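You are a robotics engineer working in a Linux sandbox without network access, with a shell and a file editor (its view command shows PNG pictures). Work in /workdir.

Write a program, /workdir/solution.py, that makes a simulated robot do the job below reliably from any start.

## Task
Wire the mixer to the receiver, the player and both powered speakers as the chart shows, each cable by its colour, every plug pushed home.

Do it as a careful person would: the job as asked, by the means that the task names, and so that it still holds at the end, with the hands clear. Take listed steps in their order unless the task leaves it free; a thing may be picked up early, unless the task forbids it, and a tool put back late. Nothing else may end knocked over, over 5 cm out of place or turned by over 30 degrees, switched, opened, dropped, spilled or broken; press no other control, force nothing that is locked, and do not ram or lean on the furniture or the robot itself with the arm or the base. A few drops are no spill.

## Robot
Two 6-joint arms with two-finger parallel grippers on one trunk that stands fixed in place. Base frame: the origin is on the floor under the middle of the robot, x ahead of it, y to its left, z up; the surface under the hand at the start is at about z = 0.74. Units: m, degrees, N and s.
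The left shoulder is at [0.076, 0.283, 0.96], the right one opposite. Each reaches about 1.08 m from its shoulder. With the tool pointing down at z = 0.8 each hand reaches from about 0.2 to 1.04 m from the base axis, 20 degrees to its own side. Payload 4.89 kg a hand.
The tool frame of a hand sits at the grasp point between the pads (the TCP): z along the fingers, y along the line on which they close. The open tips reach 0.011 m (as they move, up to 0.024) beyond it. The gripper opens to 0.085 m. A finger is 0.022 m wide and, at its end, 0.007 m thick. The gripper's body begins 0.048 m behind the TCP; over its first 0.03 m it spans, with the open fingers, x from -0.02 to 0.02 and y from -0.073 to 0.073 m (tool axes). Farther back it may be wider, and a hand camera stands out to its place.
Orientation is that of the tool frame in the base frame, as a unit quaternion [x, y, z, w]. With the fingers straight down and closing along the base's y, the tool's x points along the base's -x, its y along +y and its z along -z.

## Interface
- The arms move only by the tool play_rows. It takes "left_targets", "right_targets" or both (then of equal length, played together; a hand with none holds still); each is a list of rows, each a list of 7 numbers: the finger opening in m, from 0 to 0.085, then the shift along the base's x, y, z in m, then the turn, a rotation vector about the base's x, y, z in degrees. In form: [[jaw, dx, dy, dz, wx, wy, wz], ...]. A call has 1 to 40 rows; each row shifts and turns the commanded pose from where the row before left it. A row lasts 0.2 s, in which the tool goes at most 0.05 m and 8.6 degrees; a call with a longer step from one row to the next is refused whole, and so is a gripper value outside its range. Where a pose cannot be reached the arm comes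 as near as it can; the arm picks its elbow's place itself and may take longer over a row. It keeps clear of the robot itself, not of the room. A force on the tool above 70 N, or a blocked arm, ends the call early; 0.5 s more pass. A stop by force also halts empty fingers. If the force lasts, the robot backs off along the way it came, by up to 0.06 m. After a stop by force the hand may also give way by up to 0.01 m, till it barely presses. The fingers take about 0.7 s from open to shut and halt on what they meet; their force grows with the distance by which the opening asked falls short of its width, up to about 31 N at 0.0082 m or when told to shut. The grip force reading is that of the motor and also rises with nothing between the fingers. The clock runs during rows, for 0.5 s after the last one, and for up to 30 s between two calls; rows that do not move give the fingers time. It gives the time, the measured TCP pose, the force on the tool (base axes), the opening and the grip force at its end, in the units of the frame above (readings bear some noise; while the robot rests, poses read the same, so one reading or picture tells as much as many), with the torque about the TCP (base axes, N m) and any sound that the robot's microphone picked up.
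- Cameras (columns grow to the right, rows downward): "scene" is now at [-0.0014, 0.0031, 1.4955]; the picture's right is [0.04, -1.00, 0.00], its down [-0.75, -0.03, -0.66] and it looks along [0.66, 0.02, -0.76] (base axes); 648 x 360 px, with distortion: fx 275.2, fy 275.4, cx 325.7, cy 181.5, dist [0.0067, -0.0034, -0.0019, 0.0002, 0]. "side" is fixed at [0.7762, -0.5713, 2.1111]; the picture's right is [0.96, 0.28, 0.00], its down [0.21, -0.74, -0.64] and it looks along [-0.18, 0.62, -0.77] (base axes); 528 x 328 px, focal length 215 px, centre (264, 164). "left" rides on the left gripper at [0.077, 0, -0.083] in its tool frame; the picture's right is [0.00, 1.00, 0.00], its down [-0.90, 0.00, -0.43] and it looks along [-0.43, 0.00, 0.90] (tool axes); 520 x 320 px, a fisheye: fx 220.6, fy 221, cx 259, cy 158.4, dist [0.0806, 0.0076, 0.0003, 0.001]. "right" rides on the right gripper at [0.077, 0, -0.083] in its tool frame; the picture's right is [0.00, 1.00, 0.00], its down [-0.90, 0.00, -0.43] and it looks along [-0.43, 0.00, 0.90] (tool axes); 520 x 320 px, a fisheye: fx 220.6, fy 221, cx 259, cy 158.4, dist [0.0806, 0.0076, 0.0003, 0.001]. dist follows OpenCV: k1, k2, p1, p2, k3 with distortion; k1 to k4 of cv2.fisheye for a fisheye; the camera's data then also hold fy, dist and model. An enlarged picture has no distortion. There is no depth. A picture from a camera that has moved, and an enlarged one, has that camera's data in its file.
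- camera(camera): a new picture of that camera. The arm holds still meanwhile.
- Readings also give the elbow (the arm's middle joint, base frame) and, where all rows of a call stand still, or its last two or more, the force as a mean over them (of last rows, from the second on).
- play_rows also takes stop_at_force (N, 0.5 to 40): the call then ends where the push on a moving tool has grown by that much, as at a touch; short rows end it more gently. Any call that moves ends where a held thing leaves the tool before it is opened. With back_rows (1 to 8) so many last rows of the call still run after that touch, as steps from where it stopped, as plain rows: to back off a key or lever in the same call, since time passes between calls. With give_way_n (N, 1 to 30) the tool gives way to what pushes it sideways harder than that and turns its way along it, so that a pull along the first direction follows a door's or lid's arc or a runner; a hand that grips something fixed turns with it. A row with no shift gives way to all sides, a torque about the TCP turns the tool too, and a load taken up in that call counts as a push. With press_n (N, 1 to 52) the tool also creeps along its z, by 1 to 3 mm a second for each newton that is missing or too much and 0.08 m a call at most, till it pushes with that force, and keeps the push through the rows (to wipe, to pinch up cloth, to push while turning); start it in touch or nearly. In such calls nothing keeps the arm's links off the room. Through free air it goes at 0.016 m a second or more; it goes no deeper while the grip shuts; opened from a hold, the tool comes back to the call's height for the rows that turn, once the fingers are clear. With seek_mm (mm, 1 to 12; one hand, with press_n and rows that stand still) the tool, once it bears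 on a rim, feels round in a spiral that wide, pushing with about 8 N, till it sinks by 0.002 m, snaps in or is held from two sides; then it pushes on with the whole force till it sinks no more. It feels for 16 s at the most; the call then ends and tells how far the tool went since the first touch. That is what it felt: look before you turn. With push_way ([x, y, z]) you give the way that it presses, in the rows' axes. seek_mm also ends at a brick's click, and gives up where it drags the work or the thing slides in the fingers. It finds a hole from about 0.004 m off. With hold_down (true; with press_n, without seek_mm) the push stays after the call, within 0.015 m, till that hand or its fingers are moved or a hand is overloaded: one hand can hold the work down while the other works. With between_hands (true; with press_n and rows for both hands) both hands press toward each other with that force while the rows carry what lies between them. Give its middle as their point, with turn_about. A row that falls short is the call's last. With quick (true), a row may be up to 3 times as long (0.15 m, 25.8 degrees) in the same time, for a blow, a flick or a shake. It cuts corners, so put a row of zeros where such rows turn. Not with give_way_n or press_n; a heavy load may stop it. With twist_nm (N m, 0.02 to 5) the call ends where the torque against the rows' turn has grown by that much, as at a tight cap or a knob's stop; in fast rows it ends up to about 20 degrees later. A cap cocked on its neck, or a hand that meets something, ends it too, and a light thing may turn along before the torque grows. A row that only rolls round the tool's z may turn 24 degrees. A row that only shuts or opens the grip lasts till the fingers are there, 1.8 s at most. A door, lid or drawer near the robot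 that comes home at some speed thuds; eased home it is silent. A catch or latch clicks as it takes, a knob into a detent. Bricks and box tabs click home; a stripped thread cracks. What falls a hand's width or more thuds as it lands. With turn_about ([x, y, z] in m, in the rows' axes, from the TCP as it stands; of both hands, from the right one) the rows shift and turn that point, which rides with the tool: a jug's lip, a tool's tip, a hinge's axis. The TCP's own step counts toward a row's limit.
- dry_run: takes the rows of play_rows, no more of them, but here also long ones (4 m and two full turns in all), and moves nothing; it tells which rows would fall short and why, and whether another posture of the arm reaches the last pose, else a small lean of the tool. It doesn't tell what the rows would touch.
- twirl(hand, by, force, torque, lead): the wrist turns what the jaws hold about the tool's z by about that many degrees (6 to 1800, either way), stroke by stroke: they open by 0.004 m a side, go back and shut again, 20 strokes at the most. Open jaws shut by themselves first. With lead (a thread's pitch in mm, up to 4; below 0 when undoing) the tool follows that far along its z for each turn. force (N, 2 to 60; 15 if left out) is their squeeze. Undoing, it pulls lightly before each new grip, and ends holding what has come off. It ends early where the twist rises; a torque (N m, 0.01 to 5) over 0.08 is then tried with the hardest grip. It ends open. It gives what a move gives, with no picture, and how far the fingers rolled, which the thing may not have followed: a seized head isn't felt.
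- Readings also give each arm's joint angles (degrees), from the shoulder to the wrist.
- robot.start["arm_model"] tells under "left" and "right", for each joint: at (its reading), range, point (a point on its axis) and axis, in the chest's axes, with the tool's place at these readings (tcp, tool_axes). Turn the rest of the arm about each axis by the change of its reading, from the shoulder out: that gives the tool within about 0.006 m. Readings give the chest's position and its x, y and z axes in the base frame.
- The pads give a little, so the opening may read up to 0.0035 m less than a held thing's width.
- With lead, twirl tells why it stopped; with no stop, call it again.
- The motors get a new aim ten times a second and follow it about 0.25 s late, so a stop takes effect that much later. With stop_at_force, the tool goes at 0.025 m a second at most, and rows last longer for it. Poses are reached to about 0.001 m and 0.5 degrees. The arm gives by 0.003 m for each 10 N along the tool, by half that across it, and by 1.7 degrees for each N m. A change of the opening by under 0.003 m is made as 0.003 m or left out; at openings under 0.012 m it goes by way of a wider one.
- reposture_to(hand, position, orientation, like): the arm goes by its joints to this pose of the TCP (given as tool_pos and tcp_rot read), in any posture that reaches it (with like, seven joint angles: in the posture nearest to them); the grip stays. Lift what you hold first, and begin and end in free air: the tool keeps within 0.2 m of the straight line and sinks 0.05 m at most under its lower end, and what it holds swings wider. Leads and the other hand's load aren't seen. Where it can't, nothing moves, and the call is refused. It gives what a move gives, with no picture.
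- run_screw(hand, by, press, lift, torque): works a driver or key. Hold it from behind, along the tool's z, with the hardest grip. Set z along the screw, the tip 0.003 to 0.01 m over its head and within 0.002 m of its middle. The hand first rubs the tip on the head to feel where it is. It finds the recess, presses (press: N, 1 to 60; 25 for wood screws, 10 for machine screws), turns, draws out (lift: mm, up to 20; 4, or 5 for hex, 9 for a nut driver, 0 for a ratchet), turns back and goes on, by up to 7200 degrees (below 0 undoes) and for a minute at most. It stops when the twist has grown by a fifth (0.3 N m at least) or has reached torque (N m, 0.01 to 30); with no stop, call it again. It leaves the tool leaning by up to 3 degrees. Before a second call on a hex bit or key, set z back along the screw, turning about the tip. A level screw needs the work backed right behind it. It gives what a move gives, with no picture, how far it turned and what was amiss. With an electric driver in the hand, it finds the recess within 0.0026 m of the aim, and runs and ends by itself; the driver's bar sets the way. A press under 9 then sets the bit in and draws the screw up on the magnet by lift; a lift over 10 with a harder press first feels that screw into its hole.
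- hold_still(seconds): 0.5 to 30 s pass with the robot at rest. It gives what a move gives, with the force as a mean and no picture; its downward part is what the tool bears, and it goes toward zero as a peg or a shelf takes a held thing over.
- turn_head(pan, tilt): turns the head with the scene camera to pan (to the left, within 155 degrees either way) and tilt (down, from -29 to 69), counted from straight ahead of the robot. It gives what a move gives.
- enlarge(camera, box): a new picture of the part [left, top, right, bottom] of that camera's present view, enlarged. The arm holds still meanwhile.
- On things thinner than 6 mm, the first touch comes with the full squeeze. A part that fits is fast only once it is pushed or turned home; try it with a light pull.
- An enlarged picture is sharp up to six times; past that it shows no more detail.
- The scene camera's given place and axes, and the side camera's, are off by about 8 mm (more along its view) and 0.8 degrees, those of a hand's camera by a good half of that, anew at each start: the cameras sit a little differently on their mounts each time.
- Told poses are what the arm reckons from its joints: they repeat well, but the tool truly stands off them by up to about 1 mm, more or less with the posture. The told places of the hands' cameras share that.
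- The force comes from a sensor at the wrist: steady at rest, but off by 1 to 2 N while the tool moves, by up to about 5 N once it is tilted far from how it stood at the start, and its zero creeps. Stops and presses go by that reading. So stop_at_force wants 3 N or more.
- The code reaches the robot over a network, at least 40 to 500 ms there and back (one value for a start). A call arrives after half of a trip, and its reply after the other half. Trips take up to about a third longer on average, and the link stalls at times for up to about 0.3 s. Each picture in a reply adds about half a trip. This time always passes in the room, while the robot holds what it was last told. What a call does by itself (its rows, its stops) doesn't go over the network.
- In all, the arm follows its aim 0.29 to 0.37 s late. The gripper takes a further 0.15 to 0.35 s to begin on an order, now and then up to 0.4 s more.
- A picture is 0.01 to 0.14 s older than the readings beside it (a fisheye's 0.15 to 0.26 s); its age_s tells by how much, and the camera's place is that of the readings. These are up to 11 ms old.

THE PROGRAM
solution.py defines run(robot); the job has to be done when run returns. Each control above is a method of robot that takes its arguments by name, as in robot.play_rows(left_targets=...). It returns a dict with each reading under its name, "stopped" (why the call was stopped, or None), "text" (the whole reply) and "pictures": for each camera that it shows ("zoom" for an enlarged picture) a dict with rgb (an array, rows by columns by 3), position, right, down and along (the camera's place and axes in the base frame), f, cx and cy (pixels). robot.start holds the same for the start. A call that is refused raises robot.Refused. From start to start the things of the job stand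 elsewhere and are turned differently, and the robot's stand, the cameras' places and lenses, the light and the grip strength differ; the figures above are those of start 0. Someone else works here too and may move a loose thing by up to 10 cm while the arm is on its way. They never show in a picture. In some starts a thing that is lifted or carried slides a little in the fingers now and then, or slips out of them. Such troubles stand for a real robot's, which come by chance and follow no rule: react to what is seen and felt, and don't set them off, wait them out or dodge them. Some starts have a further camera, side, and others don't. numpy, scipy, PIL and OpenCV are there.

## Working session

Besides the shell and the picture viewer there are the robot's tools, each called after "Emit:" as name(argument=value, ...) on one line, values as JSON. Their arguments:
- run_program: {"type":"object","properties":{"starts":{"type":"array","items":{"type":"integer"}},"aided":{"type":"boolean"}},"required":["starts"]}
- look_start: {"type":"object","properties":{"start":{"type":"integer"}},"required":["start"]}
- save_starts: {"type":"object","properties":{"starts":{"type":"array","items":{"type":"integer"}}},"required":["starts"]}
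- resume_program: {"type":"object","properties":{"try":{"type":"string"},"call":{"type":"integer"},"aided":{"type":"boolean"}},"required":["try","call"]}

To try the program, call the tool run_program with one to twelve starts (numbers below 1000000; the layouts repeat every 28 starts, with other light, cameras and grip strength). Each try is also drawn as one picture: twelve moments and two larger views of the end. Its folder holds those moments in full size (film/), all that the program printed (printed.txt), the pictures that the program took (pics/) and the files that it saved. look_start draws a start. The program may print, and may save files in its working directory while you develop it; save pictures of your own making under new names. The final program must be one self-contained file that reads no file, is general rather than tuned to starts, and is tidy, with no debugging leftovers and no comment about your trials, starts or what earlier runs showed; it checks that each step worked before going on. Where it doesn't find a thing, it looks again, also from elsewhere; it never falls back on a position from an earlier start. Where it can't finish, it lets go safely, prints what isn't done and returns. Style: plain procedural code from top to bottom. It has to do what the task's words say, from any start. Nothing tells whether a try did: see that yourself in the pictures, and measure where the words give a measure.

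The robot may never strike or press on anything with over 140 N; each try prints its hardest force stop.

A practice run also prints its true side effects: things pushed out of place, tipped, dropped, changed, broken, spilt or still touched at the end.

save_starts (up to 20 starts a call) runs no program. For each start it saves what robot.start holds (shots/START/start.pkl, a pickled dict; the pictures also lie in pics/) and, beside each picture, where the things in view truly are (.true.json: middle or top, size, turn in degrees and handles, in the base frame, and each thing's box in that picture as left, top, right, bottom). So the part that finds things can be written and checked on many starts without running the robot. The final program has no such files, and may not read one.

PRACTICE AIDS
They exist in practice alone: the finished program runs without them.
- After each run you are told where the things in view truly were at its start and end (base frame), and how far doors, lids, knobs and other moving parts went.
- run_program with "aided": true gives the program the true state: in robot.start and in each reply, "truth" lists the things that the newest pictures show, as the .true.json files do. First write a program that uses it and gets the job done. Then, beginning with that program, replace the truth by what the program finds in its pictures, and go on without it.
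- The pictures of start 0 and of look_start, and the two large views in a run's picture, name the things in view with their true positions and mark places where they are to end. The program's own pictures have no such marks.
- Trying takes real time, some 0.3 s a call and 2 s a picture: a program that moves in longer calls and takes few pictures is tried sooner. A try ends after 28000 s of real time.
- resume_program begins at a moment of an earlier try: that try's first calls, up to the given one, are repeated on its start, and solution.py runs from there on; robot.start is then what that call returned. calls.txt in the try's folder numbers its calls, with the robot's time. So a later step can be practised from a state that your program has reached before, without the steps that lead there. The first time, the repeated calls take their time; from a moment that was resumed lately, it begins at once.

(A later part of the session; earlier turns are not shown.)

```bash
cd /workdir && cat src/c_room.py src/e_move.py
```

```text
# ---------------------------------------------------------------- free space

def solid_boxes(world):
    """Lower and upper corners, in the mixer's frame, of the table, the chart and the devices."""
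    boxes = [((-0.2, -0.9, -0.8), (0.6, 0.9, -MIXER_HEIGHT)), ((0.34, -0.3, -0.1), (0.6, 0.3, 0.42))]
    for name, device in DEVICES.items():
        place = from_mixer(world, device_pose(world, name)[:3, 3])
        boxes += [place + box for box in np.array(device["boxes"])]
    return np.array(boxes, np.float32)


def gap_to_solids(world, balls, table=True):
    """The distance from each ball (x, y, z, radius) to the nearest solid; below zero inside one."""
    x, y, z = np.moveaxis(from_mixer(world, balls[..., :3]), -1, 0).astype(np.float32, order="C")
    gap = np.full(x.shape, 9, np.float32)
    for low, high in solid_boxes(world)[0 if table else 1:]:
        a, b, c = (np.maximum(low[k] - v, v - high[k]) for k, v in enumerate((x, y, z)))
        outside = np.sqrt(np.maximum(a, 0) ** 2 + np.maximum(b, 0) ** 2 + np.maximum(c, 0) ** 2)
        gap = np.minimum(gap, outside + np.minimum(np.maximum(np.maximum(a, b), c), 0))
    return gap - balls[..., 3]


def gap_to_balls(balls, others):
    """The distance from each ball to the nearest of the others."""
    if not len(others):
        return np.full(balls.shape[:-1], 9.0)
    distance, nearest = cKDTree(others[:, :3]).query(balls[..., :3], distance_upper_bound=0.2)
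    return np.minimum(distance, 9) - np.r_[others[:, 3], 0][nearest] - balls[..., 3]


def as_balls(points, radius):
    return np.concatenate([points, np.broadcast_to(radius, points.shape[:-1])[..., None]], -1)


def fixed_balls(world):
    """Balls that fill the mixer's knobs and faders and the plugs that are home."""
    controls = as_balls(carry(world["devices"]["mixer"], MIXER_CONTROLS), 0.009)
    return np.concatenate([controls, plug_balls(world["seated"].values())])


def arm_balls(world, hand, poses, jaw):
    """Balls that fill an arm and its hand at each of a stack of tool poses."""
    own = np.concatenate([finger_balls(jaw), hand_balls(jaw)])
    return np.concatenate([place_balls(poses, own), solve_arm(world["arms"][hand], poses)[2]], 1)


def line_is_free(world, eyes, points, balls):
    """Whether no solid and none of the balls stands between the eyes and the points."""
    start = from_mixer(world, eyes)
    way = from_mixer(world, points) - start + 1e-9
    free = np.ones(way.shape[:-1], bool)
    for low, high in solid_boxes(world):
        a, b = (low + 0.002 - start) / way, (high - 0.002 - start) / way
        free &= np.maximum(np.minimum(a, b).max(-1), 0) > np.minimum(np.maximum(a, b).min(-1), 1)
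    for middle, radius in zip(from_mixer(world, balls[:, :3]), balls[:, 3]):
        share = np.clip(np.sum((middle - start) * way, -1) / np.sum(way * way, -1), 0, 1)
        free &= np.linalg.norm(start + share[..., None] * way - middle, axis=-1) > radius
    return free


def in_sight(world, view, points):
    """Whether the points lie in the picture, hidden neither by a device nor by an arm."""
    eye, pixels = camera_pose(world, view)[:3, 3], project(world, view, points)
    inside = np.all((pixels > 1) & (pixels < np.array(view["rgb"].shape[1::-1]) - 2), -1)
    balls = view["arms"][np.linalg.norm(view["arms"][:, :3] - eye, axis=1) > 0.045]
    return inside & line_is_free(world, eye, points, balls)


# ---------------------------------------------------------------- moving

OPEN = 0.085
SNAG = 10


def tool_pose(world, hand):
    reading = world["reading"]
    return make_pose(reading[hand + "_tool_pos"], Rotation.from_quat(reading[hand + "_tcp_rot"]).as_matrix())


def standing_arm(world, hand):
    return arm_balls(world, hand, tool_pose(world, hand)[None], world["reading"][hand + "_width"])[0]


def listen(world, reply):
    """Notes the sounds that a reply tells of, and passes it on."""
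    world["heard"].update(re.findall("snap|pop", " ".join(re.findall("heard:.*", reply["text"]))))
    return reply


def play(world, hand, steps, **options):
    """Plays steps (shift and turn) at the hand's present opening; returns why it stopped, or None."""
    for first in range(0, len(steps), 40):
        rows = [[world["jaw"][hand], *map(float, step)] for step in steps[first:first + 40]]
        world["reading"] = listen(world, world["robot"].play_rows(**{hand + "_targets": rows}, **options))
        if world["reading"]["stopped"]:
            break
    return world["reading"]["stopped"]


def set_jaw(world, hand, width):
    world["jaw"][hand] = float(width)
    play(world, hand, np.zeros((3, 6)))


def follow(world, hand, poses, pace=0.045, **options):
    """Moves straight from pose to pose, by at most pace (m) a row; returns why it stopped, or None."""
    steps, last = [], tool_pose(world, hand)
    for pose in poses:
        shift, rotation = step_between(last, pose)
        count = int(max(np.linalg.norm(shift) / pace, np.linalg.norm(rotation) / 8.4)) + 1
        steps += [np.r_[shift, rotation] / count] * count
        last = pose
    return play(world, hand, steps + [np.zeros(6)], **options)


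def backed_off(poses, by):
    return shifted(poses, -by * poses[..., :3, 2])


def outer_plug(pose, plug):
    """A plug given in a pose's own frame, in the outer frame."""
    return {**plug, "tip": carry(pose, plug["tip"]), "axis": pose[:3, :3] @ plug["axis"]}


def is_holding(world, hand):
    width = world["held"][hand]["width"]
    return max(width - 0.006, 0.0008) < world["reading"][hand + "_width"] < width + 0.002


def room_at(world, hand, poses, jaw):
    """For each pose the gap (m) that the fingers keep from all that is fixed, the gap that the rest
    of the arm keeps, and the joint angles; the gaps are below zero where it can't be reached."""
    angles, spare, links = solve_arm(world["arms"][hand], poses)
    fingers = finger_balls(jaw)
    balls = np.concatenate([place_balls(poses, np.concatenate([fingers, hand_balls(jaw)])), links], 1)
    gaps = np.minimum(gap_to_solids(world, balls), gap_to_balls(balls, fixed_balls(world)))
    gaps = np.minimum(gaps, 0.01 * (spare[:, None] - 2))
    return gaps[:, :len(fingers)].min(1), gaps[:, len(fingers):].min(1), angles


def brushing(world, balls, ignore=None):
    """For each pose's balls, how deep (m) they reach into the cables; plugged cables count more."""
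    depth = np.zeros(len(balls))
    for colour, points in world["cables"].items():
        if colour != ignore:
            plugged = len(anchors(world, colour))
            depth += (1 + plugged) * np.maximum(-gap_to_balls(balls, as_balls(points, CABLE_RADIUS)).min(1), 0)
    return depth


def anchors(world, colour):
    """The tails of a cable's plugs that are home."""
    return [plug_tail(world["seated"][socket]) for socket in WIRING[colour] if socket in world["seated"]]


def routes(world, hand, start, goal):
    """Ways from start to goal as stacks of poses."""
    arm = world["arms"][hand]
    first, last = solve_arm(arm, np.array([start, goal]))[0]
    a, b = start[:3, 3], goal[:3, 3]
    turning = angle_between(*np.array([start, goal])[:, :3, :3].swapaxes(1, 2)).max() + 0.3 * np.abs(last - first).max()
    corners = [(a, b)]
    for rise, back in ((0.01, 0), (0.05, 0), (0.03, 0.05), (0.1, 0), (0.07, 0.11), (0.16, 0.04), (0.22, 0.12)):
        height = max(min(a[2], b[2]) + rise, min(max(a[2], b[2]) + rise, 1.12))
        corners.append([np.array([p[0] - back, p[1], max(p[2], height)]) for p in (a, b)])
    for over_a, over_b in corners:
        poses = [start]
        for p, q, low, high in ((a, over_a, 0, 0), (over_a, over_b, 0, 1), (over_b, b, 1, 1)):
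            count = int(np.ceil(max(np.linalg.norm(q - p) / 0.03, (high - low) * (turning + 0.1) / 8)))
            for share in np.linspace(0, 1, count + 1)[1:]:
                angles = first + (low + share * (high - low)) * (last - first)
                poses.append(make_pose(p + share * (q - p), tool_axes(arm, angles)))
        yield np.array(poses[:-1] + [goal])


def rate_route(world, hand, poses):
    """What a way costs (endless if it isn't free), which of its steps call for feeling the way,
    and the gap that it keeps from the other arm."""
    held, balls = world["held"].get(hand), arm_balls(world, hand, poses, world["jaw"][hand])
    *gaps, angles = room_at(world, hand, poses, world["jaw"][hand])
    low = np.min(balls[..., 2] - balls[..., 3], 1) < table_height(world) + 0.16
    wary, cost = (np.min(gaps, 0) < 0.02) | (low & bool(world["seated"])) | bool(held), 0
    if held:
        load = place_balls(poses, plug_balls([held]))
        balls = np.concatenate([balls, load], 1)
        gaps.append(np.minimum(gap_to_solids(world, load), gap_to_balls(load, fixed_balls(world))).min(1))
        cost += ramp(from_mixer(world, load[..., :3])[..., 0].min(), -0.1, -0.2)
        for anchor in anchors(world, held["colour"]):
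            cost += 2 * ramp(np.linalg.norm(load[:, -1, :3] - anchor, axis=1).max() / CABLE_LENGTH[held["colour"]], 0.7, 1)
    gaps, wary = np.array(gaps), wary[1:] | wary[:-1]
    least = np.clip(np.minimum(gaps[:, :1], gaps[:, -1:]), -0.04, 0.004) - 0.003
    if np.any(gaps[:, 1:] < least) or gaps[:2, -1].min() < -0.001 or np.abs(np.diff(angles, axis=0)).max() > 45:
        return np.inf, wary, 0
    apart = gap_to_balls(balls[1:], standing_arm(world, OTHER[hand])).min()
    cost += np.linalg.norm(np.diff(poses[:, :3, 3], axis=0), axis=1) @ (1 + wary) + 0.5 * (apart < 0.01)
    cost += 0.1 * ramp(gaps, 0.02, 0).sum() + 8 * brushing(world, balls, held and held["colour"]).sum()
    return cost, wary, apart


def drive(world, hand, poses, wary):
    """Follows a way; where it meets with something it goes back a little. Tells whether it got through."""
    for careful, part in itertools.groupby(range(1, len(poses)), lambda k: wary[k - 1]):
        if follow(world, hand, poses[list(part)], **({"stop_at_force": SNAG} if careful else {})):
            here = np.argmin(np.sum(((poses - tool_pose(world, hand)) * [0.2, 0.2, 0.2, 1]) ** 2, (1, 2)))
            follow(world, hand, poses[max(here - 2, 0):max(here, 1)][::-1], stop_at_force=2 * SNAG)
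            return False
    return True


def travel(world, hand, goal, make_room=True):
    """Takes a hand to a pose by a free way, parking the other if need be; tells whether it got there."""
    for rank in range(3):
        if hand in world["held"] and not is_holding(world, hand):
            return False
        ways = list(routes(world, hand, tool_pose(world, hand), goal))
        poses = sorted(ways, key=lambda poses: rate_route(world, hand, poses)[0])[rank]
        cost, wary, apart = rate_route(world, hand, poses)
        if np.isfinite(cost) and apart < 0.01 and make_room and park(world, OTHER[hand]):
            cost, wary, apart = rate_route(world, hand, poses)
        if not np.isfinite(cost) or apart <= 0:
            R.say('no route', hand, rank, round(cost, 1), round(apart, 3))  # dev
            return False
        if drive(world, hand, poses, wary):
            shift, rotation = step_between(tool_pose(world, hand), goal)
            return np.linalg.norm(shift) < 0.008 and np.linalg.norm(rotation) < 4
    return False


def park(world, hand):
    rest = make_pose([0.4, 0.56 * SIDE[hand], 1.1], turn(UP, 20 * SIDE[hand]) @ turn(LEFT, 180))
    return travel(world, hand, rest, make_room=False)


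def withdraw(world, hand, distance):
    """Draws a hand back along its own length as far as there is room, and rolls it free of a cable that catches."""
    poses = backed_off(np.array([tool_pose(world, hand)] * 8), np.linspace(0.02, distance, 8)[:, None])
    fingers, rest, angles = room_at(world, hand, poses, world["jaw"][hand])
    apart = gap_to_balls(arm_balls(world, hand, poses, world["jaw"][hand]), standing_arm(world, OTHER[hand])).min(1)
    goal = poses[np.cumprod(np.min([fingers, rest, apart], 0)[1:] > -0.001).sum()]
    for roll in np.sign(angles[0, 5]) * SIDE[hand] * np.array([45, 45, -120]):
        if not follow(world, hand, [shifted(goal, 0.004 * UP)], stop_at_force=SNAG):
            return
        slack = backed_off(tool_pose(world, hand), -0.015)
        follow(world, hand, [slack], stop_at_force=SNAG)
        rolled = np.array([slack @ make_pose(0, turn(UP, share * roll)) for share in (0.25, 0.5, 0.75, 1)])
        if np.min(room_at(world, hand, rolled, world["jaw"][hand])[:2]) > 0.003:
            follow(world, hand, rolled, stop_at_force=SNAG)
            goal = make_pose(goal[:3, 3], tool_pose(world, hand)[:3, :3])


# ---------------------------------------------------------------- looking

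def snapshot(world, hand, target, radius):
    """An enlarged picture of what lies within radius of target, or None if that is out of view."""
    lens, tool = world["lenses"][hand], tool_pose(world, hand)
    local = carry(np.linalg.inv(tool @ world["mount"][hand]), target)
    size, middle = np.array(lens["rgb"].shape[1::-1]), to_pixels(lens, local)
    if np.any(middle < 0) or np.any(middle > size) or local[2] < 0.02:
        return None
    half = int(np.clip(lens["focal"][0] * np.arctan(radius / np.linalg.norm(local)), 28, size[1] / 2 - 1))
    corner = np.clip(middle - half, 0, size - 2 * half).astype(int)
    reply = listen(world, world["robot"].enlarge(camera=hand, box=[*corner.tolist(), *(corner + 2 * half).tolist()]))
    view = read_view(reply["pictures"]["zoom"], hand, tool)
    view["scale"], view["close"] = view["focal"][0] / local[2], radius < 0.07
    view["arms"] = np.concatenate([standing_arm(world, side) for side in HANDS])
    return view


def view_poses(target, way, distance, within):
    """Tool poses that show the target, clear of the fingers, from up to within degrees off way."""
    first, second = side_axes(way)
    ways = [way] + [turn(first * np.cos(k) + second * np.sin(k), off) @ way
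                    for off in np.linspace(0, within, 4)[1:] for k in np.arange(8) * np.pi / 4]
    poses, costs = [], []
    rolls = np.array([make_pose(0, turn(UP, roll) @ turn(AHEAD, -10)) for roll in range(0, 360, 20)])
    for direction, farther in itertools.product(ways, (1, 1.25, 1.6)):
        frame = make_pose(target + farther * distance * direction, np.stack([*side_axes(-direction), -direction], 1))
        poses.append(frame @ rolls @ np.linalg.inv(CAMERA_MOUNT))
        costs += [angle_between(direction, way) / 15 + 3 * (farther - 1)] * len(rolls)
    return np.concatenate(poses), np.array(costs)


def look(world, hands, target, radius, way, distance, within=25):
    """Brings one of the hands' cameras to about distance from the target, on the side that way
    points to, and returns its enlarged picture; None where no such view can be had."""
    poses, costs = view_poses(target, unit(way), distance, within)
    eyes, options = carry(poses, CAMERA_MOUNT[:3, 3]), []
    for hand in hands:
        arm, other = world["arms"][hand], standing_arm(world, OTHER[hand])
        angles, spare, _ = solve_arm(arm, poses)
        cost = costs + np.abs(angles - solve_arm(arm, tool_pose(world, hand)[None])[0]).max(1) / 70
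        cost += np.abs(angles[:, 5]) / 200
        usable = np.flatnonzero((spare > 8) & line_is_free(world, eyes, target, other))
        usable = usable[np.argsort(cost[usable])[:400]]
        if len(usable):
            balls = arm_balls(world, hand, poses[usable], OPEN)
            free = np.minimum(gap_to_solids(world, balls), gap_to_balls(balls, other)).min(1) > 0.03
            free &= brushing(world, balls + [0, 0, 0, 0.015]) == 0
            options += [(cost[k], hand, k) for k in usable[free]]
    for _, hand, k in sorted(options)[:18:3]:
        if travel(world, hand, poses[k], make_room=len(hands) > 1):
            if world["jaw"][hand] < OPEN:
                set_jaw(world, hand, OPEN)
            return snapshot(world, hand, target, radius)
    return None


# ---------------------------------------------------------------- finding the equipment

def blobs(mask, grid, least, most):
    count, _, stats, middles = cv2.connectedComponentsWithStats(mask.astype(np.uint8))
    return [grid[round(middles[k, 1]), round(middles[k, 0])] for k in range(1, count) if least <= stats[k, 4] <= most]


def spot_mixer(world, view):
    """The mixer's rough pose from its row of two red and two blue knobs, or None."""
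    knob = np.array(DEVICES["mixer"]["marks"]["knob 0"][1])
    grid = plane_grid(np.array([0.6, 0, TABLE_Z + MIXER_HEIGHT + knob[2]]), AHEAD, LEFT, 0.55, 0.0015)
    red, green, blue = np.moveaxis(sample(cv2.GaussianBlur(view["rgb"], (0, 0), 1), project(world, view, grid)), -1, 0)
    reds = blobs((red > 1.5 * green + 15) & (green < 1.4 * blue + 10), grid, 12, 100)
    blues = blobs(blue > 1.3 * red + 25, grid, 12, 100)
    for first, last in itertools.product(reds, blues):
        row = first - last
        if (abs(np.linalg.norm(row) - 0.12) < 0.012
                and np.linalg.norm(reds - (first - row / 3), axis=1).min() < 0.004
                and np.linalg.norm(blues - (last + row / 3), axis=1).min() < 0.004):
            axes = np.stack([np.cross(unit(row), UP), unit(row), UP], 1)
            return make_pose((first + last) / 2 - axes @ (knob - 0.06 * LEFT), axes)
    return None


def find_mixer(world):
    """Draws both hands back and up, then looks over the table until the mixer shows."""
    for side, yaw in ((0.2, -20), (0.2, 10), (0.35, -45), (0.35, 20)):
        for hand in HANDS:
            axes = turn(UP, yaw * SIDE[hand]) @ turn(LEFT, 160)
            follow(world, hand, [make_pose([0.46, side * SIDE[hand], 1.08], axes)])
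        for hand in HANDS:
            target = carry(tool_pose(world, hand) @ CAMERA_MOUNT, [0, 0, 0.4])
            pose = spot_mixer(world, snapshot(world, hand, target - 0.12 * SIDE[hand] * LEFT, 0.33))
            if pose is not None:
                world["devices"]["mixer"] = pose
                return True
    return False


def survey_equipment(world):
    """Measures every device's place and, with them, how the cameras truly sit; returns those not found."""
    axes, shots = world["devices"]["mixer"][:3, :3], []

    def shoot(hands, names, radius, way, distance):
        middle = np.mean([socket_of(world, mark)[0] for name in names for mark in DEVICES[name]["marks"]], 0)
        view = look(world, hands, middle + 0.004 * axes @ unit(way), radius, axes @ way, distance)
        shots.extend((view, name) for name in names if view)

    def fit():
        sightings = []
        for reach in (0.025, 0.01):
            sightings = [seen for view, name in shots for seen in find_marks(world, view, name, reach)]
            if sightings:
                adjust(world, sightings)
        views = {name: {id(seen[2]) for seen in sightings if seen[0] == name} for name in DEVICES}
        return sightings, [name for name in DEVICES if len(views[name]) < (4 if name == "mixer" else 2)]

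    for hand in HANDS:
        other = OTHER[hand]
        for way in ((-1, -0.5 * SIDE[other], 0.8), (-1, 0.4 * SIDE[other], 0.8)):
            shoot([other], [other + " speaker"], 0.075, way, 0.28)
        for way in ((-0.6, 0.1 * SIDE[hand], 1), (0.1, 0.7 * SIDE[hand], 1), (0.2, -0.3 * SIDE[hand], 1)):
            shoot([hand], ["mixer"], 0.135, way, 0.24)
        shoot([hand], ["receiver", "player"], 0.1, (-1, 0.5 * SIDE[hand], 0.8), 0.26)
        park(world, hand)
    sightings, missing = fit()
    for way in ((-1, 0, 1.2), (-1, 0.7, 0.6), (-1, -0.7, 0.6)):
        for name in missing:
            shoot(HANDS, [name], 0.13, way, 0.3)
        if missing:
            sightings, missing = fit()
    if "mixer" not in missing:
        balance_colours(world, sightings)
    return missing
```

```bash
cd /workdir && cat src/f_plan.py src/g_track.py
```

```text
# ---------------------------------------------------------------- planning grips

WORKING_LEANS = (36, 46, 56, 66)
STANDOFF = 0.045


def plug_frame(plug):
    """The pose with its origin at the plug's tip and its z along the plug."""
    return make_pose(plug["tip"], np.stack([*side_axes(plug["axis"]), plug["axis"]], 1))


def plug_shift(old, new):
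    """The shortest motion that takes one pose of a plug to another."""
    rotation = turn(np.cross(old["axis"], new["axis"]), angle_between(old["axis"], new["axis"]))
    return make_pose(new["tip"] - rotation @ old["tip"], rotation)


def seated_plug(world, colour, socket):
    mouth, way = socket_of(world, socket)
    return {"colour": colour, "tip": mouth + KIND[colour]["depth"] * way, "axis": way}


def other_cables(world, colour):
    return np.concatenate([NOTHING] + [points for other, points in world["cables"].items() if other != colour])


def clutter_near(world, colour, own):
    """Points of the cables and loose plugs round some balls that hold a part of the cable of this colour."""
    cable = world["cables"].get(colour, NOTHING)
    points = [other_cables(world, colour), cable[gap_to_balls(as_balls(cable, 0.0), own) > 0]]
    for plug in itertools.chain(*world["plugs"].values()):
        if plug["colour"] != colour or gap_to_balls(as_balls(plug_middle(plug), 0.0), own) > 0:
            balls, (up, side) = plug_balls([plug]), side_axes(plug["axis"])
            points += [balls[:, :3] + (balls[:, 3:] - CABLE_RADIUS) * way for way in (up, side, -side)]
    points = np.concatenate(points)
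    return points[gap_to_balls(as_balls(points, 0.07), own) < 0]


def caught_by_fingers(poses, jaws, points):
    """For each pose, how many of the points lie between the fingers or in their way."""
    local = carry(np.linalg.inv(poses), points)
    return np.sum((np.abs(local[..., 0]) < 0.0135) & (np.abs(local[..., 1]) < np.reshape(jaws, (-1, 1)) / 2 + 0.009)
                  & (local[..., 2] < 0.025) & (local[..., 2] > -0.05), 1)


def grips_on(world, point, axis, width, leans, clutter):
    """Grips on a round thing just behind a point of its axis, the best for each side and lean. lean is the
    angle of the tool to the axis, bite how far the fingers reach past it, slack their play about the thing."""
    up, side = side_axes(axis)
    ways = list(itertools.product(leans, [-8, 8, *range(-180, 180, 15)]))
    depths = list(itertools.product([0.015, 0.013, 0.011, *np.arange(0.0098, width / 5, -0.0007)],
                                    (max(0.013, 0.024 - width), max(0.006, 0.016 - width))))
    lean, roll, bite, slack = np.array([way + depth for way in ways for depth in depths]).T[..., None]
    sin, cos = np.abs(np.sin(np.radians(lean))), np.cos(np.radians(lean))
    out = np.cos(np.radians(roll)) * up + np.sin(np.radians(roll)) * side
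    z, x = cos * axis - sin * out, np.sign(lean) * (sin * axis + cos * out)
    end = point - 0.011 * sin * axis - (bite - 0.011 * np.abs(cos)) * out
    poses = np.tile(np.eye(4), (len(end), 1, 1))
    poses[:, :3] = np.stack([x, np.cross(z, x), z, end - tip_reach(width) * z], -1)
    jaws = width + slack[:, 0]
    cost = (0.63 * width / bite[:, 0]) ** 2 + 0.005 / slack[:, 0] + 1.5 * caught_by_fingers(poses, jaws, clutter)
    for jaw in np.unique(jaws):
        balls = place_balls(poses[jaws == jaw], np.concatenate([finger_balls(width), finger_balls(jaw)]))
        gap = np.minimum(gap_to_solids(world, balls), gap_to_balls(balls, fixed_balls(world))).min(1)
        cost[jaws == jaw] += np.where(gap > 0.0002, 0, np.inf)
    best = cost.reshape(len(ways), -1).argmin(1) + np.arange(len(ways)) * len(depths)
    return [{"cost": cost[k], "pose": poses[k], "jaw": jaws[k], "lean": lean[k, 0], "width": width}
            for k in best if np.isfinite(cost[k])]


def plug_grips(world, plug, front, leans):
    """Grips on a plug that leave so much of its front free."""
    kind = KIND[plug["colour"]]
    own = as_balls(plug["tip"] - np.arange(0.02, kind["length"] + 0.02, 0.006)[:, None] * plug["axis"], 0.009)
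    return grips_on(world, plug["tip"] - front * plug["axis"], plug["axis"], 2 * kind["radius"], leans,
                    clutter_near(world, plug["colour"], own))


def lead_grips(world, plug):
    """Grips on the cable behind a plug; the farther back, the more they cost."""
    path, grips = lead_of(world, plug), []
    gone = np.r_[0, np.cumsum(np.linalg.norm(np.diff(path, axis=0), axis=1))]
    for along in np.arange(0.014, min(gone[-1] - 0.008, 0.24), 0.016):
        piece = np.array([np.interp(along + np.linspace(-0.02, 0.02, 9), gone, values) for values in path.T]).T
        point, axis = piece[2:-2].mean(0), unit(piece[:3].sum(0) - piece[-3:].sum(0))
        clutter = clutter_near(world, plug["colour"], as_balls(piece, 0.007))
        grips += [{**grip, "cost": grip["cost"] + 3 + 40 * along}
                  for grip in grips_on(world, point + 0.011 * axis, axis, 2 * CABLE_RADIUS, (90, -90, 60, -120), clutter)]
    return grips


def arm_costs(world, hand, poses, jaw, ignore=None):
    """What it costs to bring the hand along its z to each pose; endless where that can't be done."""
    cost = np.zeros(len(poses))
    for stack in (poses, backed_off(poses, STANDOFF)):
        fingers, rest, angles = room_at(world, hand, stack, jaw)
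        spare = solve_arm(world["arms"][hand], stack)[1]
        cost += np.where((rest > 0.004) & (fingers > -0.0005), ramp(rest, 0.012, 0.004), np.inf)
        cost += 60 * brushing(world, place_balls(stack, hand_balls(jaw)), ignore)
        cost += ramp(spare, 20, 8) + 4 * ramp(spare, 9, 2) + np.abs(angles[:, 0]) / 120
    return cost


def within_reach(world, hand, plug, grips):
    """Those of the grips that this hand can take, with the arm's costs added, the best first."""
    plans = []
    for jaw in {grip["jaw"] for grip in grips}:
        some = [grip for grip in grips if grip["jaw"] == jaw]
        for grip, cost in zip(some, arm_costs(world, hand, np.array([grip["pose"] for grip in some]), jaw)):
            if np.isfinite(cost):
                cost += grip["cost"] + 4 * times_tried(world, grip["pose"])
                plans.append({**grip, "cost": cost, "hand": hand, "plug": plug})
    return sorted(plans, key=lambda plan: plan["cost"])


def times_tried(world, pose):
    return sum(np.linalg.norm(old[:3, 3] - pose[:3, 3]) < 0.008 and angle_between(old[:3, 2], pose[:3, 2]) < 18
               for old in world["tried"])


def as_held(plan, pose):
    """The plan's plug in the frame of a tool that grips it at this pose."""
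    return {**outer_plug(np.linalg.inv(pose), plan["plug"]), "width": plan["width"]}


def seat_poses(world, hand, held, socket):
    """Tool poses, all round, that hold the plug home in the socket, and what each costs."""
    home = seated_plug(world, held["colour"], socket)
    rolls = np.array([make_pose(0, turn(UP, roll)) for roll in range(0, 360, 6)])
    poses, jaw = plug_frame(home) @ rolls @ np.linalg.inv(plug_frame(held)), held["width"] + 0.008
    usual = angle_between(across(-poses[:, :3, 2], home["axis"]), side_axes(home["axis"])[0])
    return poses, (arm_costs(world, hand, shifted(poses, -0.002 * home["axis"]), jaw, held["colour"])
                   + caught_by_fingers(poses, jaw, other_cables(world, held["colour"])) / 2 + usual / 60)


def winding(world, hand, start, poses):
    """A cost for rolling the hand so far on the way to each pose that the cable may wind round it."""
    rolls = solve_arm(world["arms"][hand], np.concatenate([[start], poses]))[0][:, 5]
    return 5 * ramp(np.abs(rolls[1:] - rolls[0]), 0, 260) ** 2


def plans_to_seat(world, plug, sockets):
    """Grips from which the plug can go straight into whichever of the sockets it is meant for."""
    grips, plans = plug_grips(world, plug, KIND[plug["colour"]]["depth"] + 0.004, WORKING_LEANS), []
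    for hand, lean in itertools.product(HANDS, WORKING_LEANS):
        some = within_reach(world, hand, plug, [grip for grip in grips if grip["lean"] == lean])[:3]
        for plan in some:
            seats = [seat_poses(world, hand, as_held(plan, plan["pose"]), socket) for socket in sockets]
            cost = np.mean([np.min(costs + winding(world, hand, plan["pose"], poses)) for poses, costs in seats])
            plans.append({**plan, "cost": plan["cost"] + cost + abs(lean - 48) / 15, "seat": True})
    return plans


def fold_of(plug):
    """Where the fold in the middle of a plug's cable lies if the cable runs straight from the plug."""
    return plug_tail(plug) - CABLE_LENGTH[plug["colour"]] / 2 * plug["axis"]


def resting_places(world, plug, socket):
    """The best poses of a plug on the open table from which a hand could take it to the socket, and their costs."""
    colour, kind = plug["colour"], KIND[plug["colour"]]
    spots = carry(world["devices"]["mixer"], [(x, y, kind["radius"] - MIXER_HEIGHT) for x in np.arange(-0.11, 0.14, 0.03)
                                              for y in np.arange(-0.42, 0.43, 0.03)])
    walls = gap_to_solids(world, as_balls(spots + 0.04 * UP, 0.0), table=False)
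    strain = np.max([0 * walls] + [np.linalg.norm(spots - end, axis=1) for end in anchors(world, colour)], 0)
    costs = 4 * ramp(walls, 0.1, 0.05) + 25 * np.maximum(strain / plug.get("lead", CABLE_LENGTH[colour]) - 0.55, 0)
    things = np.r_[as_balls(other_cables(world, colour), 0.0), plug_balls(itertools.chain(*world["plugs"].values()))]
    costs += 4 * ramp(gap_to_balls(as_balls(spots, 0.0), things), 0.06, 0.01)
    costs += 8 * np.linalg.norm(spots - plug_middle(plug), axis=1) + ramp(from_mixer(world, spots)[:, 0], -0.05, -0.11)
    sides = np.sign(from_mixer(world, spots)[:, 1])
    costs += 6 * (sides != (-1 if socket in ("OUT L", "OUT R", "right INPUT") else 1))
    chosen = np.ravel([[k for k in np.argsort(costs) if walls[k] > 0.05 and sides[k] == side][:30] for side in (1, -1)])
    rests = [{"colour": colour, "axis": axis, "tip": spot + kind["middle"] * axis}
             for spot in spots[chosen] for axis in (turn(UP, k) @ AHEAD for k in range(0, 360, 20))]
    costs, frames = np.repeat(costs[chosen], 18), np.array([plug_frame(rest) for rest in rests])
    grips = plug_grips({**world, "cables": {}, "plugs": {}}, rests[0], kind["depth"] + 0.004, [46])
    grip = {**min(grips, key=lambda grip: grip["cost"]), "plug": rests[0]}
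    poses, held = frames @ np.linalg.inv(frames[0]) @ grip["pose"], as_held(grip, grip["pose"])
    ease = np.min([arm_costs(world, hand, poses, grip["jaw"], colour) + seat_poses(world, hand, held, socket)[1].min()
                   for hand in HANDS] + [np.full(len(rests), 20.0)], 0)
    costs += ndimage.convolve1d(ease.reshape(-1, 18), [0.05, 0.15, 0.6, 0.15, 0.05], mode="wrap").ravel()
    folds = np.array([fold_of(rest) for rest in rests])
    costs += 6 * np.linalg.norm((folds - fold_of(plug))[:, :2], axis=1)
    for end in anchors(world, colour):
        costs += 3 * ramp(np.linalg.norm(folds - end, axis=1) / CABLE_LENGTH[colour], 0.45, 0.85)
    lead = place_balls(frames, np.array([(0.02, 0, -back, 0.02) for back in (0.07, 0.1, 0.13, 0.16)]))
    costs += 0.5 * np.sum(gap_to_solids(world, lead) < 0, 1) + 2 * ramp(from_mixer(world, folds)[:, 0], -0.2, -0.3)
    best = np.argsort(costs)[:300]
    return frames[best], costs[best]


def rest_poses(world, hand, tool, held, places):
    """Tool poses that lay a held plug on each of the places, and what each costs. A plug that is held
    by its cable is only shifted over the table and turned about the vertical."""
    (frames, costs), plug = places, outer_plug(tool, held)
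    if held["width"] > 2 * CABLE_RADIUS:
        side = across(-tool[:3, 2], plug["axis"])
        frame = make_pose(plug["tip"], np.stack([side, np.cross(plug["axis"], side), plug["axis"]], 1))
    else:
        height = min(plug["tip"][2] + 0.01 * abs(plug["axis"][2]), plug_tail(plug)[2])
        frame = plug_frame({"tip": np.r_[plug["tip"][:2], height], "axis": across(plug["axis"], UP)})
    poses, jaw = shifted(frames @ np.linalg.inv(frame) @ tool, 0.002 * UP), held["width"] + 0.008
    poses[:, 2, 3] += np.maximum(0.002 - gap_to_solids(world, place_balls(poses, finger_balls(jaw))).min(1), 0)
    return poses, costs + arm_costs(world, hand, poses, jaw, held["colour"]) + winding(world, hand, tool, poses)


def plans_to_shift(world, plug, socket):
    """Grips, on a plug or its cable, that will do to take it to a better place."""
    leans, plans = (46, 66, 90, 114, -66, -90, -114, -134), []
    grips = [plug_grips(world, plug, KIND[plug["colour"]]["middle"] - ahead, leans)
             for ahead in (0.011, 0.02, 0.028) if "quality" in plug]
    places = resting_places(world, plug, socket)
    for hand, some in itertools.product(HANDS, [sum(grips, []), lead_grips(world, plug)]):
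        for plan in within_reach(world, hand, plug, some)[:6]:
            cost = rest_poses(world, hand, plan["pose"], as_held(plan, plan["pose"]), places)[1].min()
            cost += 1 + 2.5 * world["shifts"].count((plug["colour"], plan["width"]))
            plans.append({**plan, "cost": plan["cost"] + cost, "seat": False})
    return plans


# ---------------------------------------------------------------- keeping track of the cables

FIRST_SOCKETS = ("LINE 3", "OUT B", "OUT A", "OUT L", "OUT R")
SEARCH_SPOTS = [(0.03, 0.22, -0.03), (0.03, -0.22, -0.03), (0.06, 0, 0.02), (-0.15, 0.15, -0.03), (-0.15, -0.15, -0.03),
                (0.05, 0.45, -0.03), (0.05, -0.45, -0.03)]


def open_sockets(world, colour):
    return [socket for socket in WIRING[colour] if socket not in world["seated"]]


def next_socket(world, colour):
    return max(open_sockets(world, colour), key=FIRST_SOCKETS.count)


def known_plugs(world, colour):
    return [plug for plug in world["seated"].values() if plug["colour"] == colour] + world["plugs"][colour]


def settled(world, plug):
    """The plug, at its exact height and level if it lies flat on the table."""
    kind, middle = KIND[plug["colour"]], plug_middle(plug)
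    level = table_height(world) + kind["radius"]
    if middle[2] > level + 0.002 or abs(plug["axis"][2]) > 0.07:
        return plug
    axis = across(plug["axis"], UP)
    return {**plug, "axis": axis, "tip": np.r_[middle[:2], level] + kind["middle"] * axis}


def credit(world, plug):
    """How far a sighted plug can be believed: more if a cable leaves it, less if a close look has denied it."""
    denied = sum(np.linalg.norm(place - plug_middle(plug)) < 0.008 for place in world["denied"])
    return plug["quality"] + 0.1 * (len(lead_of(world, plug)) > 4) - 0.2 * denied


def survey_cables(world, middle, swing=0):
    """Looks at the place from three sides and brings the record of cables and loose plugs up to date."""
    middle, table, views = np.array(middle), table_height(world), []
    while gap_to_solids(world, as_balls(middle[None], 0.015))[0] < 0:
        middle += [-0.005, 0, 0.003]
    for way in ((0.15, 0.55, 1), (0.15, -0.55, 1), (-0.65, 0, 1), (0, 0, 1), (-1, 0.6, 1), (-1, -0.6, 1)):
        view = look(world, HANDS, middle, 0.21, turn(UP, swing) @ way, 0.38) if len(views) < 3 else None
        views += [view] if view else []
    if len(views) < 2:
        return

    def unseen(points):
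        shown = np.sum([in_sight(world, view, points) for view in views], 0) >= 2
        return ~shown | (np.abs(points - middle).max(-1) > 0.235)

    for colour, cable in trace_cables(world, views, middle, 0.24).items():
        wanted = len(open_sockets(world, colour))
        found = [settled(world, plug) for plug in find_plugs(world, views, colour, cable)] if wanted else []
        line = centre_line(world, views, colour, cable, found + list(world["seated"].values()))
        old = world["cables"].get(colour, NOTHING)
        world["cables"][colour] = np.concatenate([line, old[unseen(old)]])
        found += [plug for plug in world["plugs"].get(colour, []) if unseen(plug_balls([plug])[:, :3]).any()
                  and gap_to_balls(plug_balls([plug]), plug_balls(found)).min() > -0.007]
        found = sorted(found, key=lambda plug: -credit(world, plug))[:wanted]
        world["plugs"][colour] = [plug for plug in found if credit(world, plug) > SURE + 0.07]
        if colour == "white":
            # Much else is white too, so above the table only what hangs on a plug counts.
            cable = world["cables"][colour]
            leads = [lead_of(world, plug)[1:] for plug in known_plugs(world, colour)]
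            world["cables"][colour] = np.unique(np.concatenate([cable[cable[:, 2] < table + 0.012], *leads]), axis=0)
        if world["plugs"][colour]:
            world["last seen"][colour] = np.mean([plug_middle(plug) for plug in world["plugs"][colour]], 0)
    R.say('survey', rig(world, middle), len(views), {c: [round(float(p['quality']), 2) for p in P] for c, P in world['plugs'].items() if P})  # dev
    R.dump('survey', world, views=views, mid=middle)  # dev


def forget(world, colour, near):
    """Drops the record of a cable that has been moved, and notes where to look for it."""
    world["plugs"][colour] = []
    world["cables"].pop(colour, None)
    world["last seen"][colour] = near


def unseen_plug(world, colour):
    """A guess, as a list of one or none, at a plug that doesn't show: where its cable is lost from sight."""
    known = known_plugs(world, colour)
    path = lead_of(world, known[0]) if known else NOTHING
    if len(path) < 12:
        return []
    axis = unit(path[-1] - path[-4])
    return [{"colour": colour, "tip": path[-1] + KIND[colour]["length"] * axis, "axis": axis,
             "lead": np.linalg.norm(np.diff(path, axis=0), axis=1).sum()}]


def locate(world, colour):
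    """Finds a cable's loose plugs afresh: first where they were last, then along the cable, then all over."""
    if colour in world["stuck"]:
        return [world["stuck"].pop(colour)]
    spots = list(carry(world["devices"]["mixer"], SEARCH_SPOTS))
    last = world["last seen"].get(colour, spots[0])
    spots = [last + 0.2 * (spots[2] - last)] + sorted(spots, key=lambda spot: np.linalg.norm(spot - last))
    forget(world, colour, last)
    for count in range(len(spots) + 1):
        survey_cables(world, spots.pop(0), (0, 40, -40)[(count + world["tries"][colour] // 3) % 3])
        plugs, cable = world["plugs"][colour], world["cables"].get(colour, NOTHING)
        if len(plugs) == len(open_sockets(world, colour)):
            return plugs
        guess = unseen_plug(world, colour)
        if (plugs and count >= 1) or (guess and count >= 2) or not spots:
            break
        if count == 0 and len(cable) > 8:
            spots.insert(0, (cable.mean(0) + plug_middle(guess[0])) / 2 if guess else cable.mean(0))
    return plugs + guess


def look_at_face(world, hands, plug, way):
    """The gender that a close picture of an XLR plug's face shows, or None."""
    low = plug["tip"] - 0.008 * side_axes(plug["axis"])[0] + 0.002 * plug["axis"]
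    view = look(world, hands, low, 0.055, way, 0.22)
    gender = view and read_gender(world, view, plug)
    R.say('face', plug['colour'], rig(world, plug['tip']), bool(view), gender)  # dev
    if view: R.dump('face', world, views=[view], plugs=[plug])  # dev
    return gender


def tell_genders(world, plugs):
    """Notes the genders of an XLR cable's loose plugs, if one of their faces can be seen."""
    for plug in plugs:
        if "quality" in plug and not any(other.get("gender") for other in plugs):
            plug["gender"] = look_at_face(world, HANDS, plug, plug["axis"] + 0.9 * side_axes(plug["axis"])[0])
    for plug, other in itertools.permutations(plugs, 2):
        if other.get("gender"):
            plug["gender"] = "male" if other["gender"] == "female" else "female"


def sockets_for(world, plug):
    """The free sockets that this plug may be meant for."""
    output, inlet = WIRING[plug["colour"]]
    free = open_sockets(world, plug["colour"])
    if "socket" in plug:
        return [plug["socket"]]
    return {"female": [output], "male": [inlet]}.get(plug.get("gender"), free) if len(free) > 1 else free


def review_socket(world, views, socket, slack):
    """Sets the record of a socket by what the pictures show; a plug that was home may seem to stand out by slack."""
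    colour = world["pushed"][socket]
    home = seated_plug(world, colour, socket)
    plugs = [{**home, "tip": home["tip"] - out * home["axis"]} for out in np.arange(0, KIND[colour]["depth"], 0.001)]
    plug = fit_plug(world, views, max(plugs, key=lambda plug: likeness(world, views, plug)), 0.001, 2)
    out, was_home = (home["tip"] - plug["tip"]) @ home["axis"], world["seated"].pop(socket, None)
    there = plug["quality"] > (0.14 if was_home else 0.3)
    R.say('review', socket, round(plug['quality'], 2), round(out * 1000, 1))  # dev
    if there and out < (slack if was_home else 0.0015):
        world["seated"][socket] = home
    elif there:
        world["stuck"][colour] = {**plug, "socket": socket}
    elif was_home:
        forget(world, colour, plug_tail(home))


def review_sockets(world, slack):
    """Looks whether the plugs that have been pushed in are home, stuck half way or gone."""
    world["heard"].clear()
    for names in (("left speaker",), ("mixer", "receiver", "player"), ("right speaker",)):
        sockets = [socket for socket in world["pushed"] if HOME_OF[socket] in names]
        if sockets:
            places = np.array([plug_middle(seated_plug(world, world["pushed"][socket], socket)) for socket in sockets])
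            middle = (places.min(0) + places.max(0)) / 2
            radius = max(np.linalg.norm(places - middle, axis=1).max() + 0.03, 0.1)
            ways = ((-0.6, 0.7, 0.7), (-0.6, -0.7, 0.7), (-1, 0, 0.8))
            views = [view for view in (look(world, HANDS, middle, radius, way, 0.36) for way in ways) if view]
            for socket in sockets if len(views) > 1 else ():
                review_socket(world, views, socket, slack)
            R.dump('review', world, views=views, plugs=list(world['seated'].values()))  # dev
```

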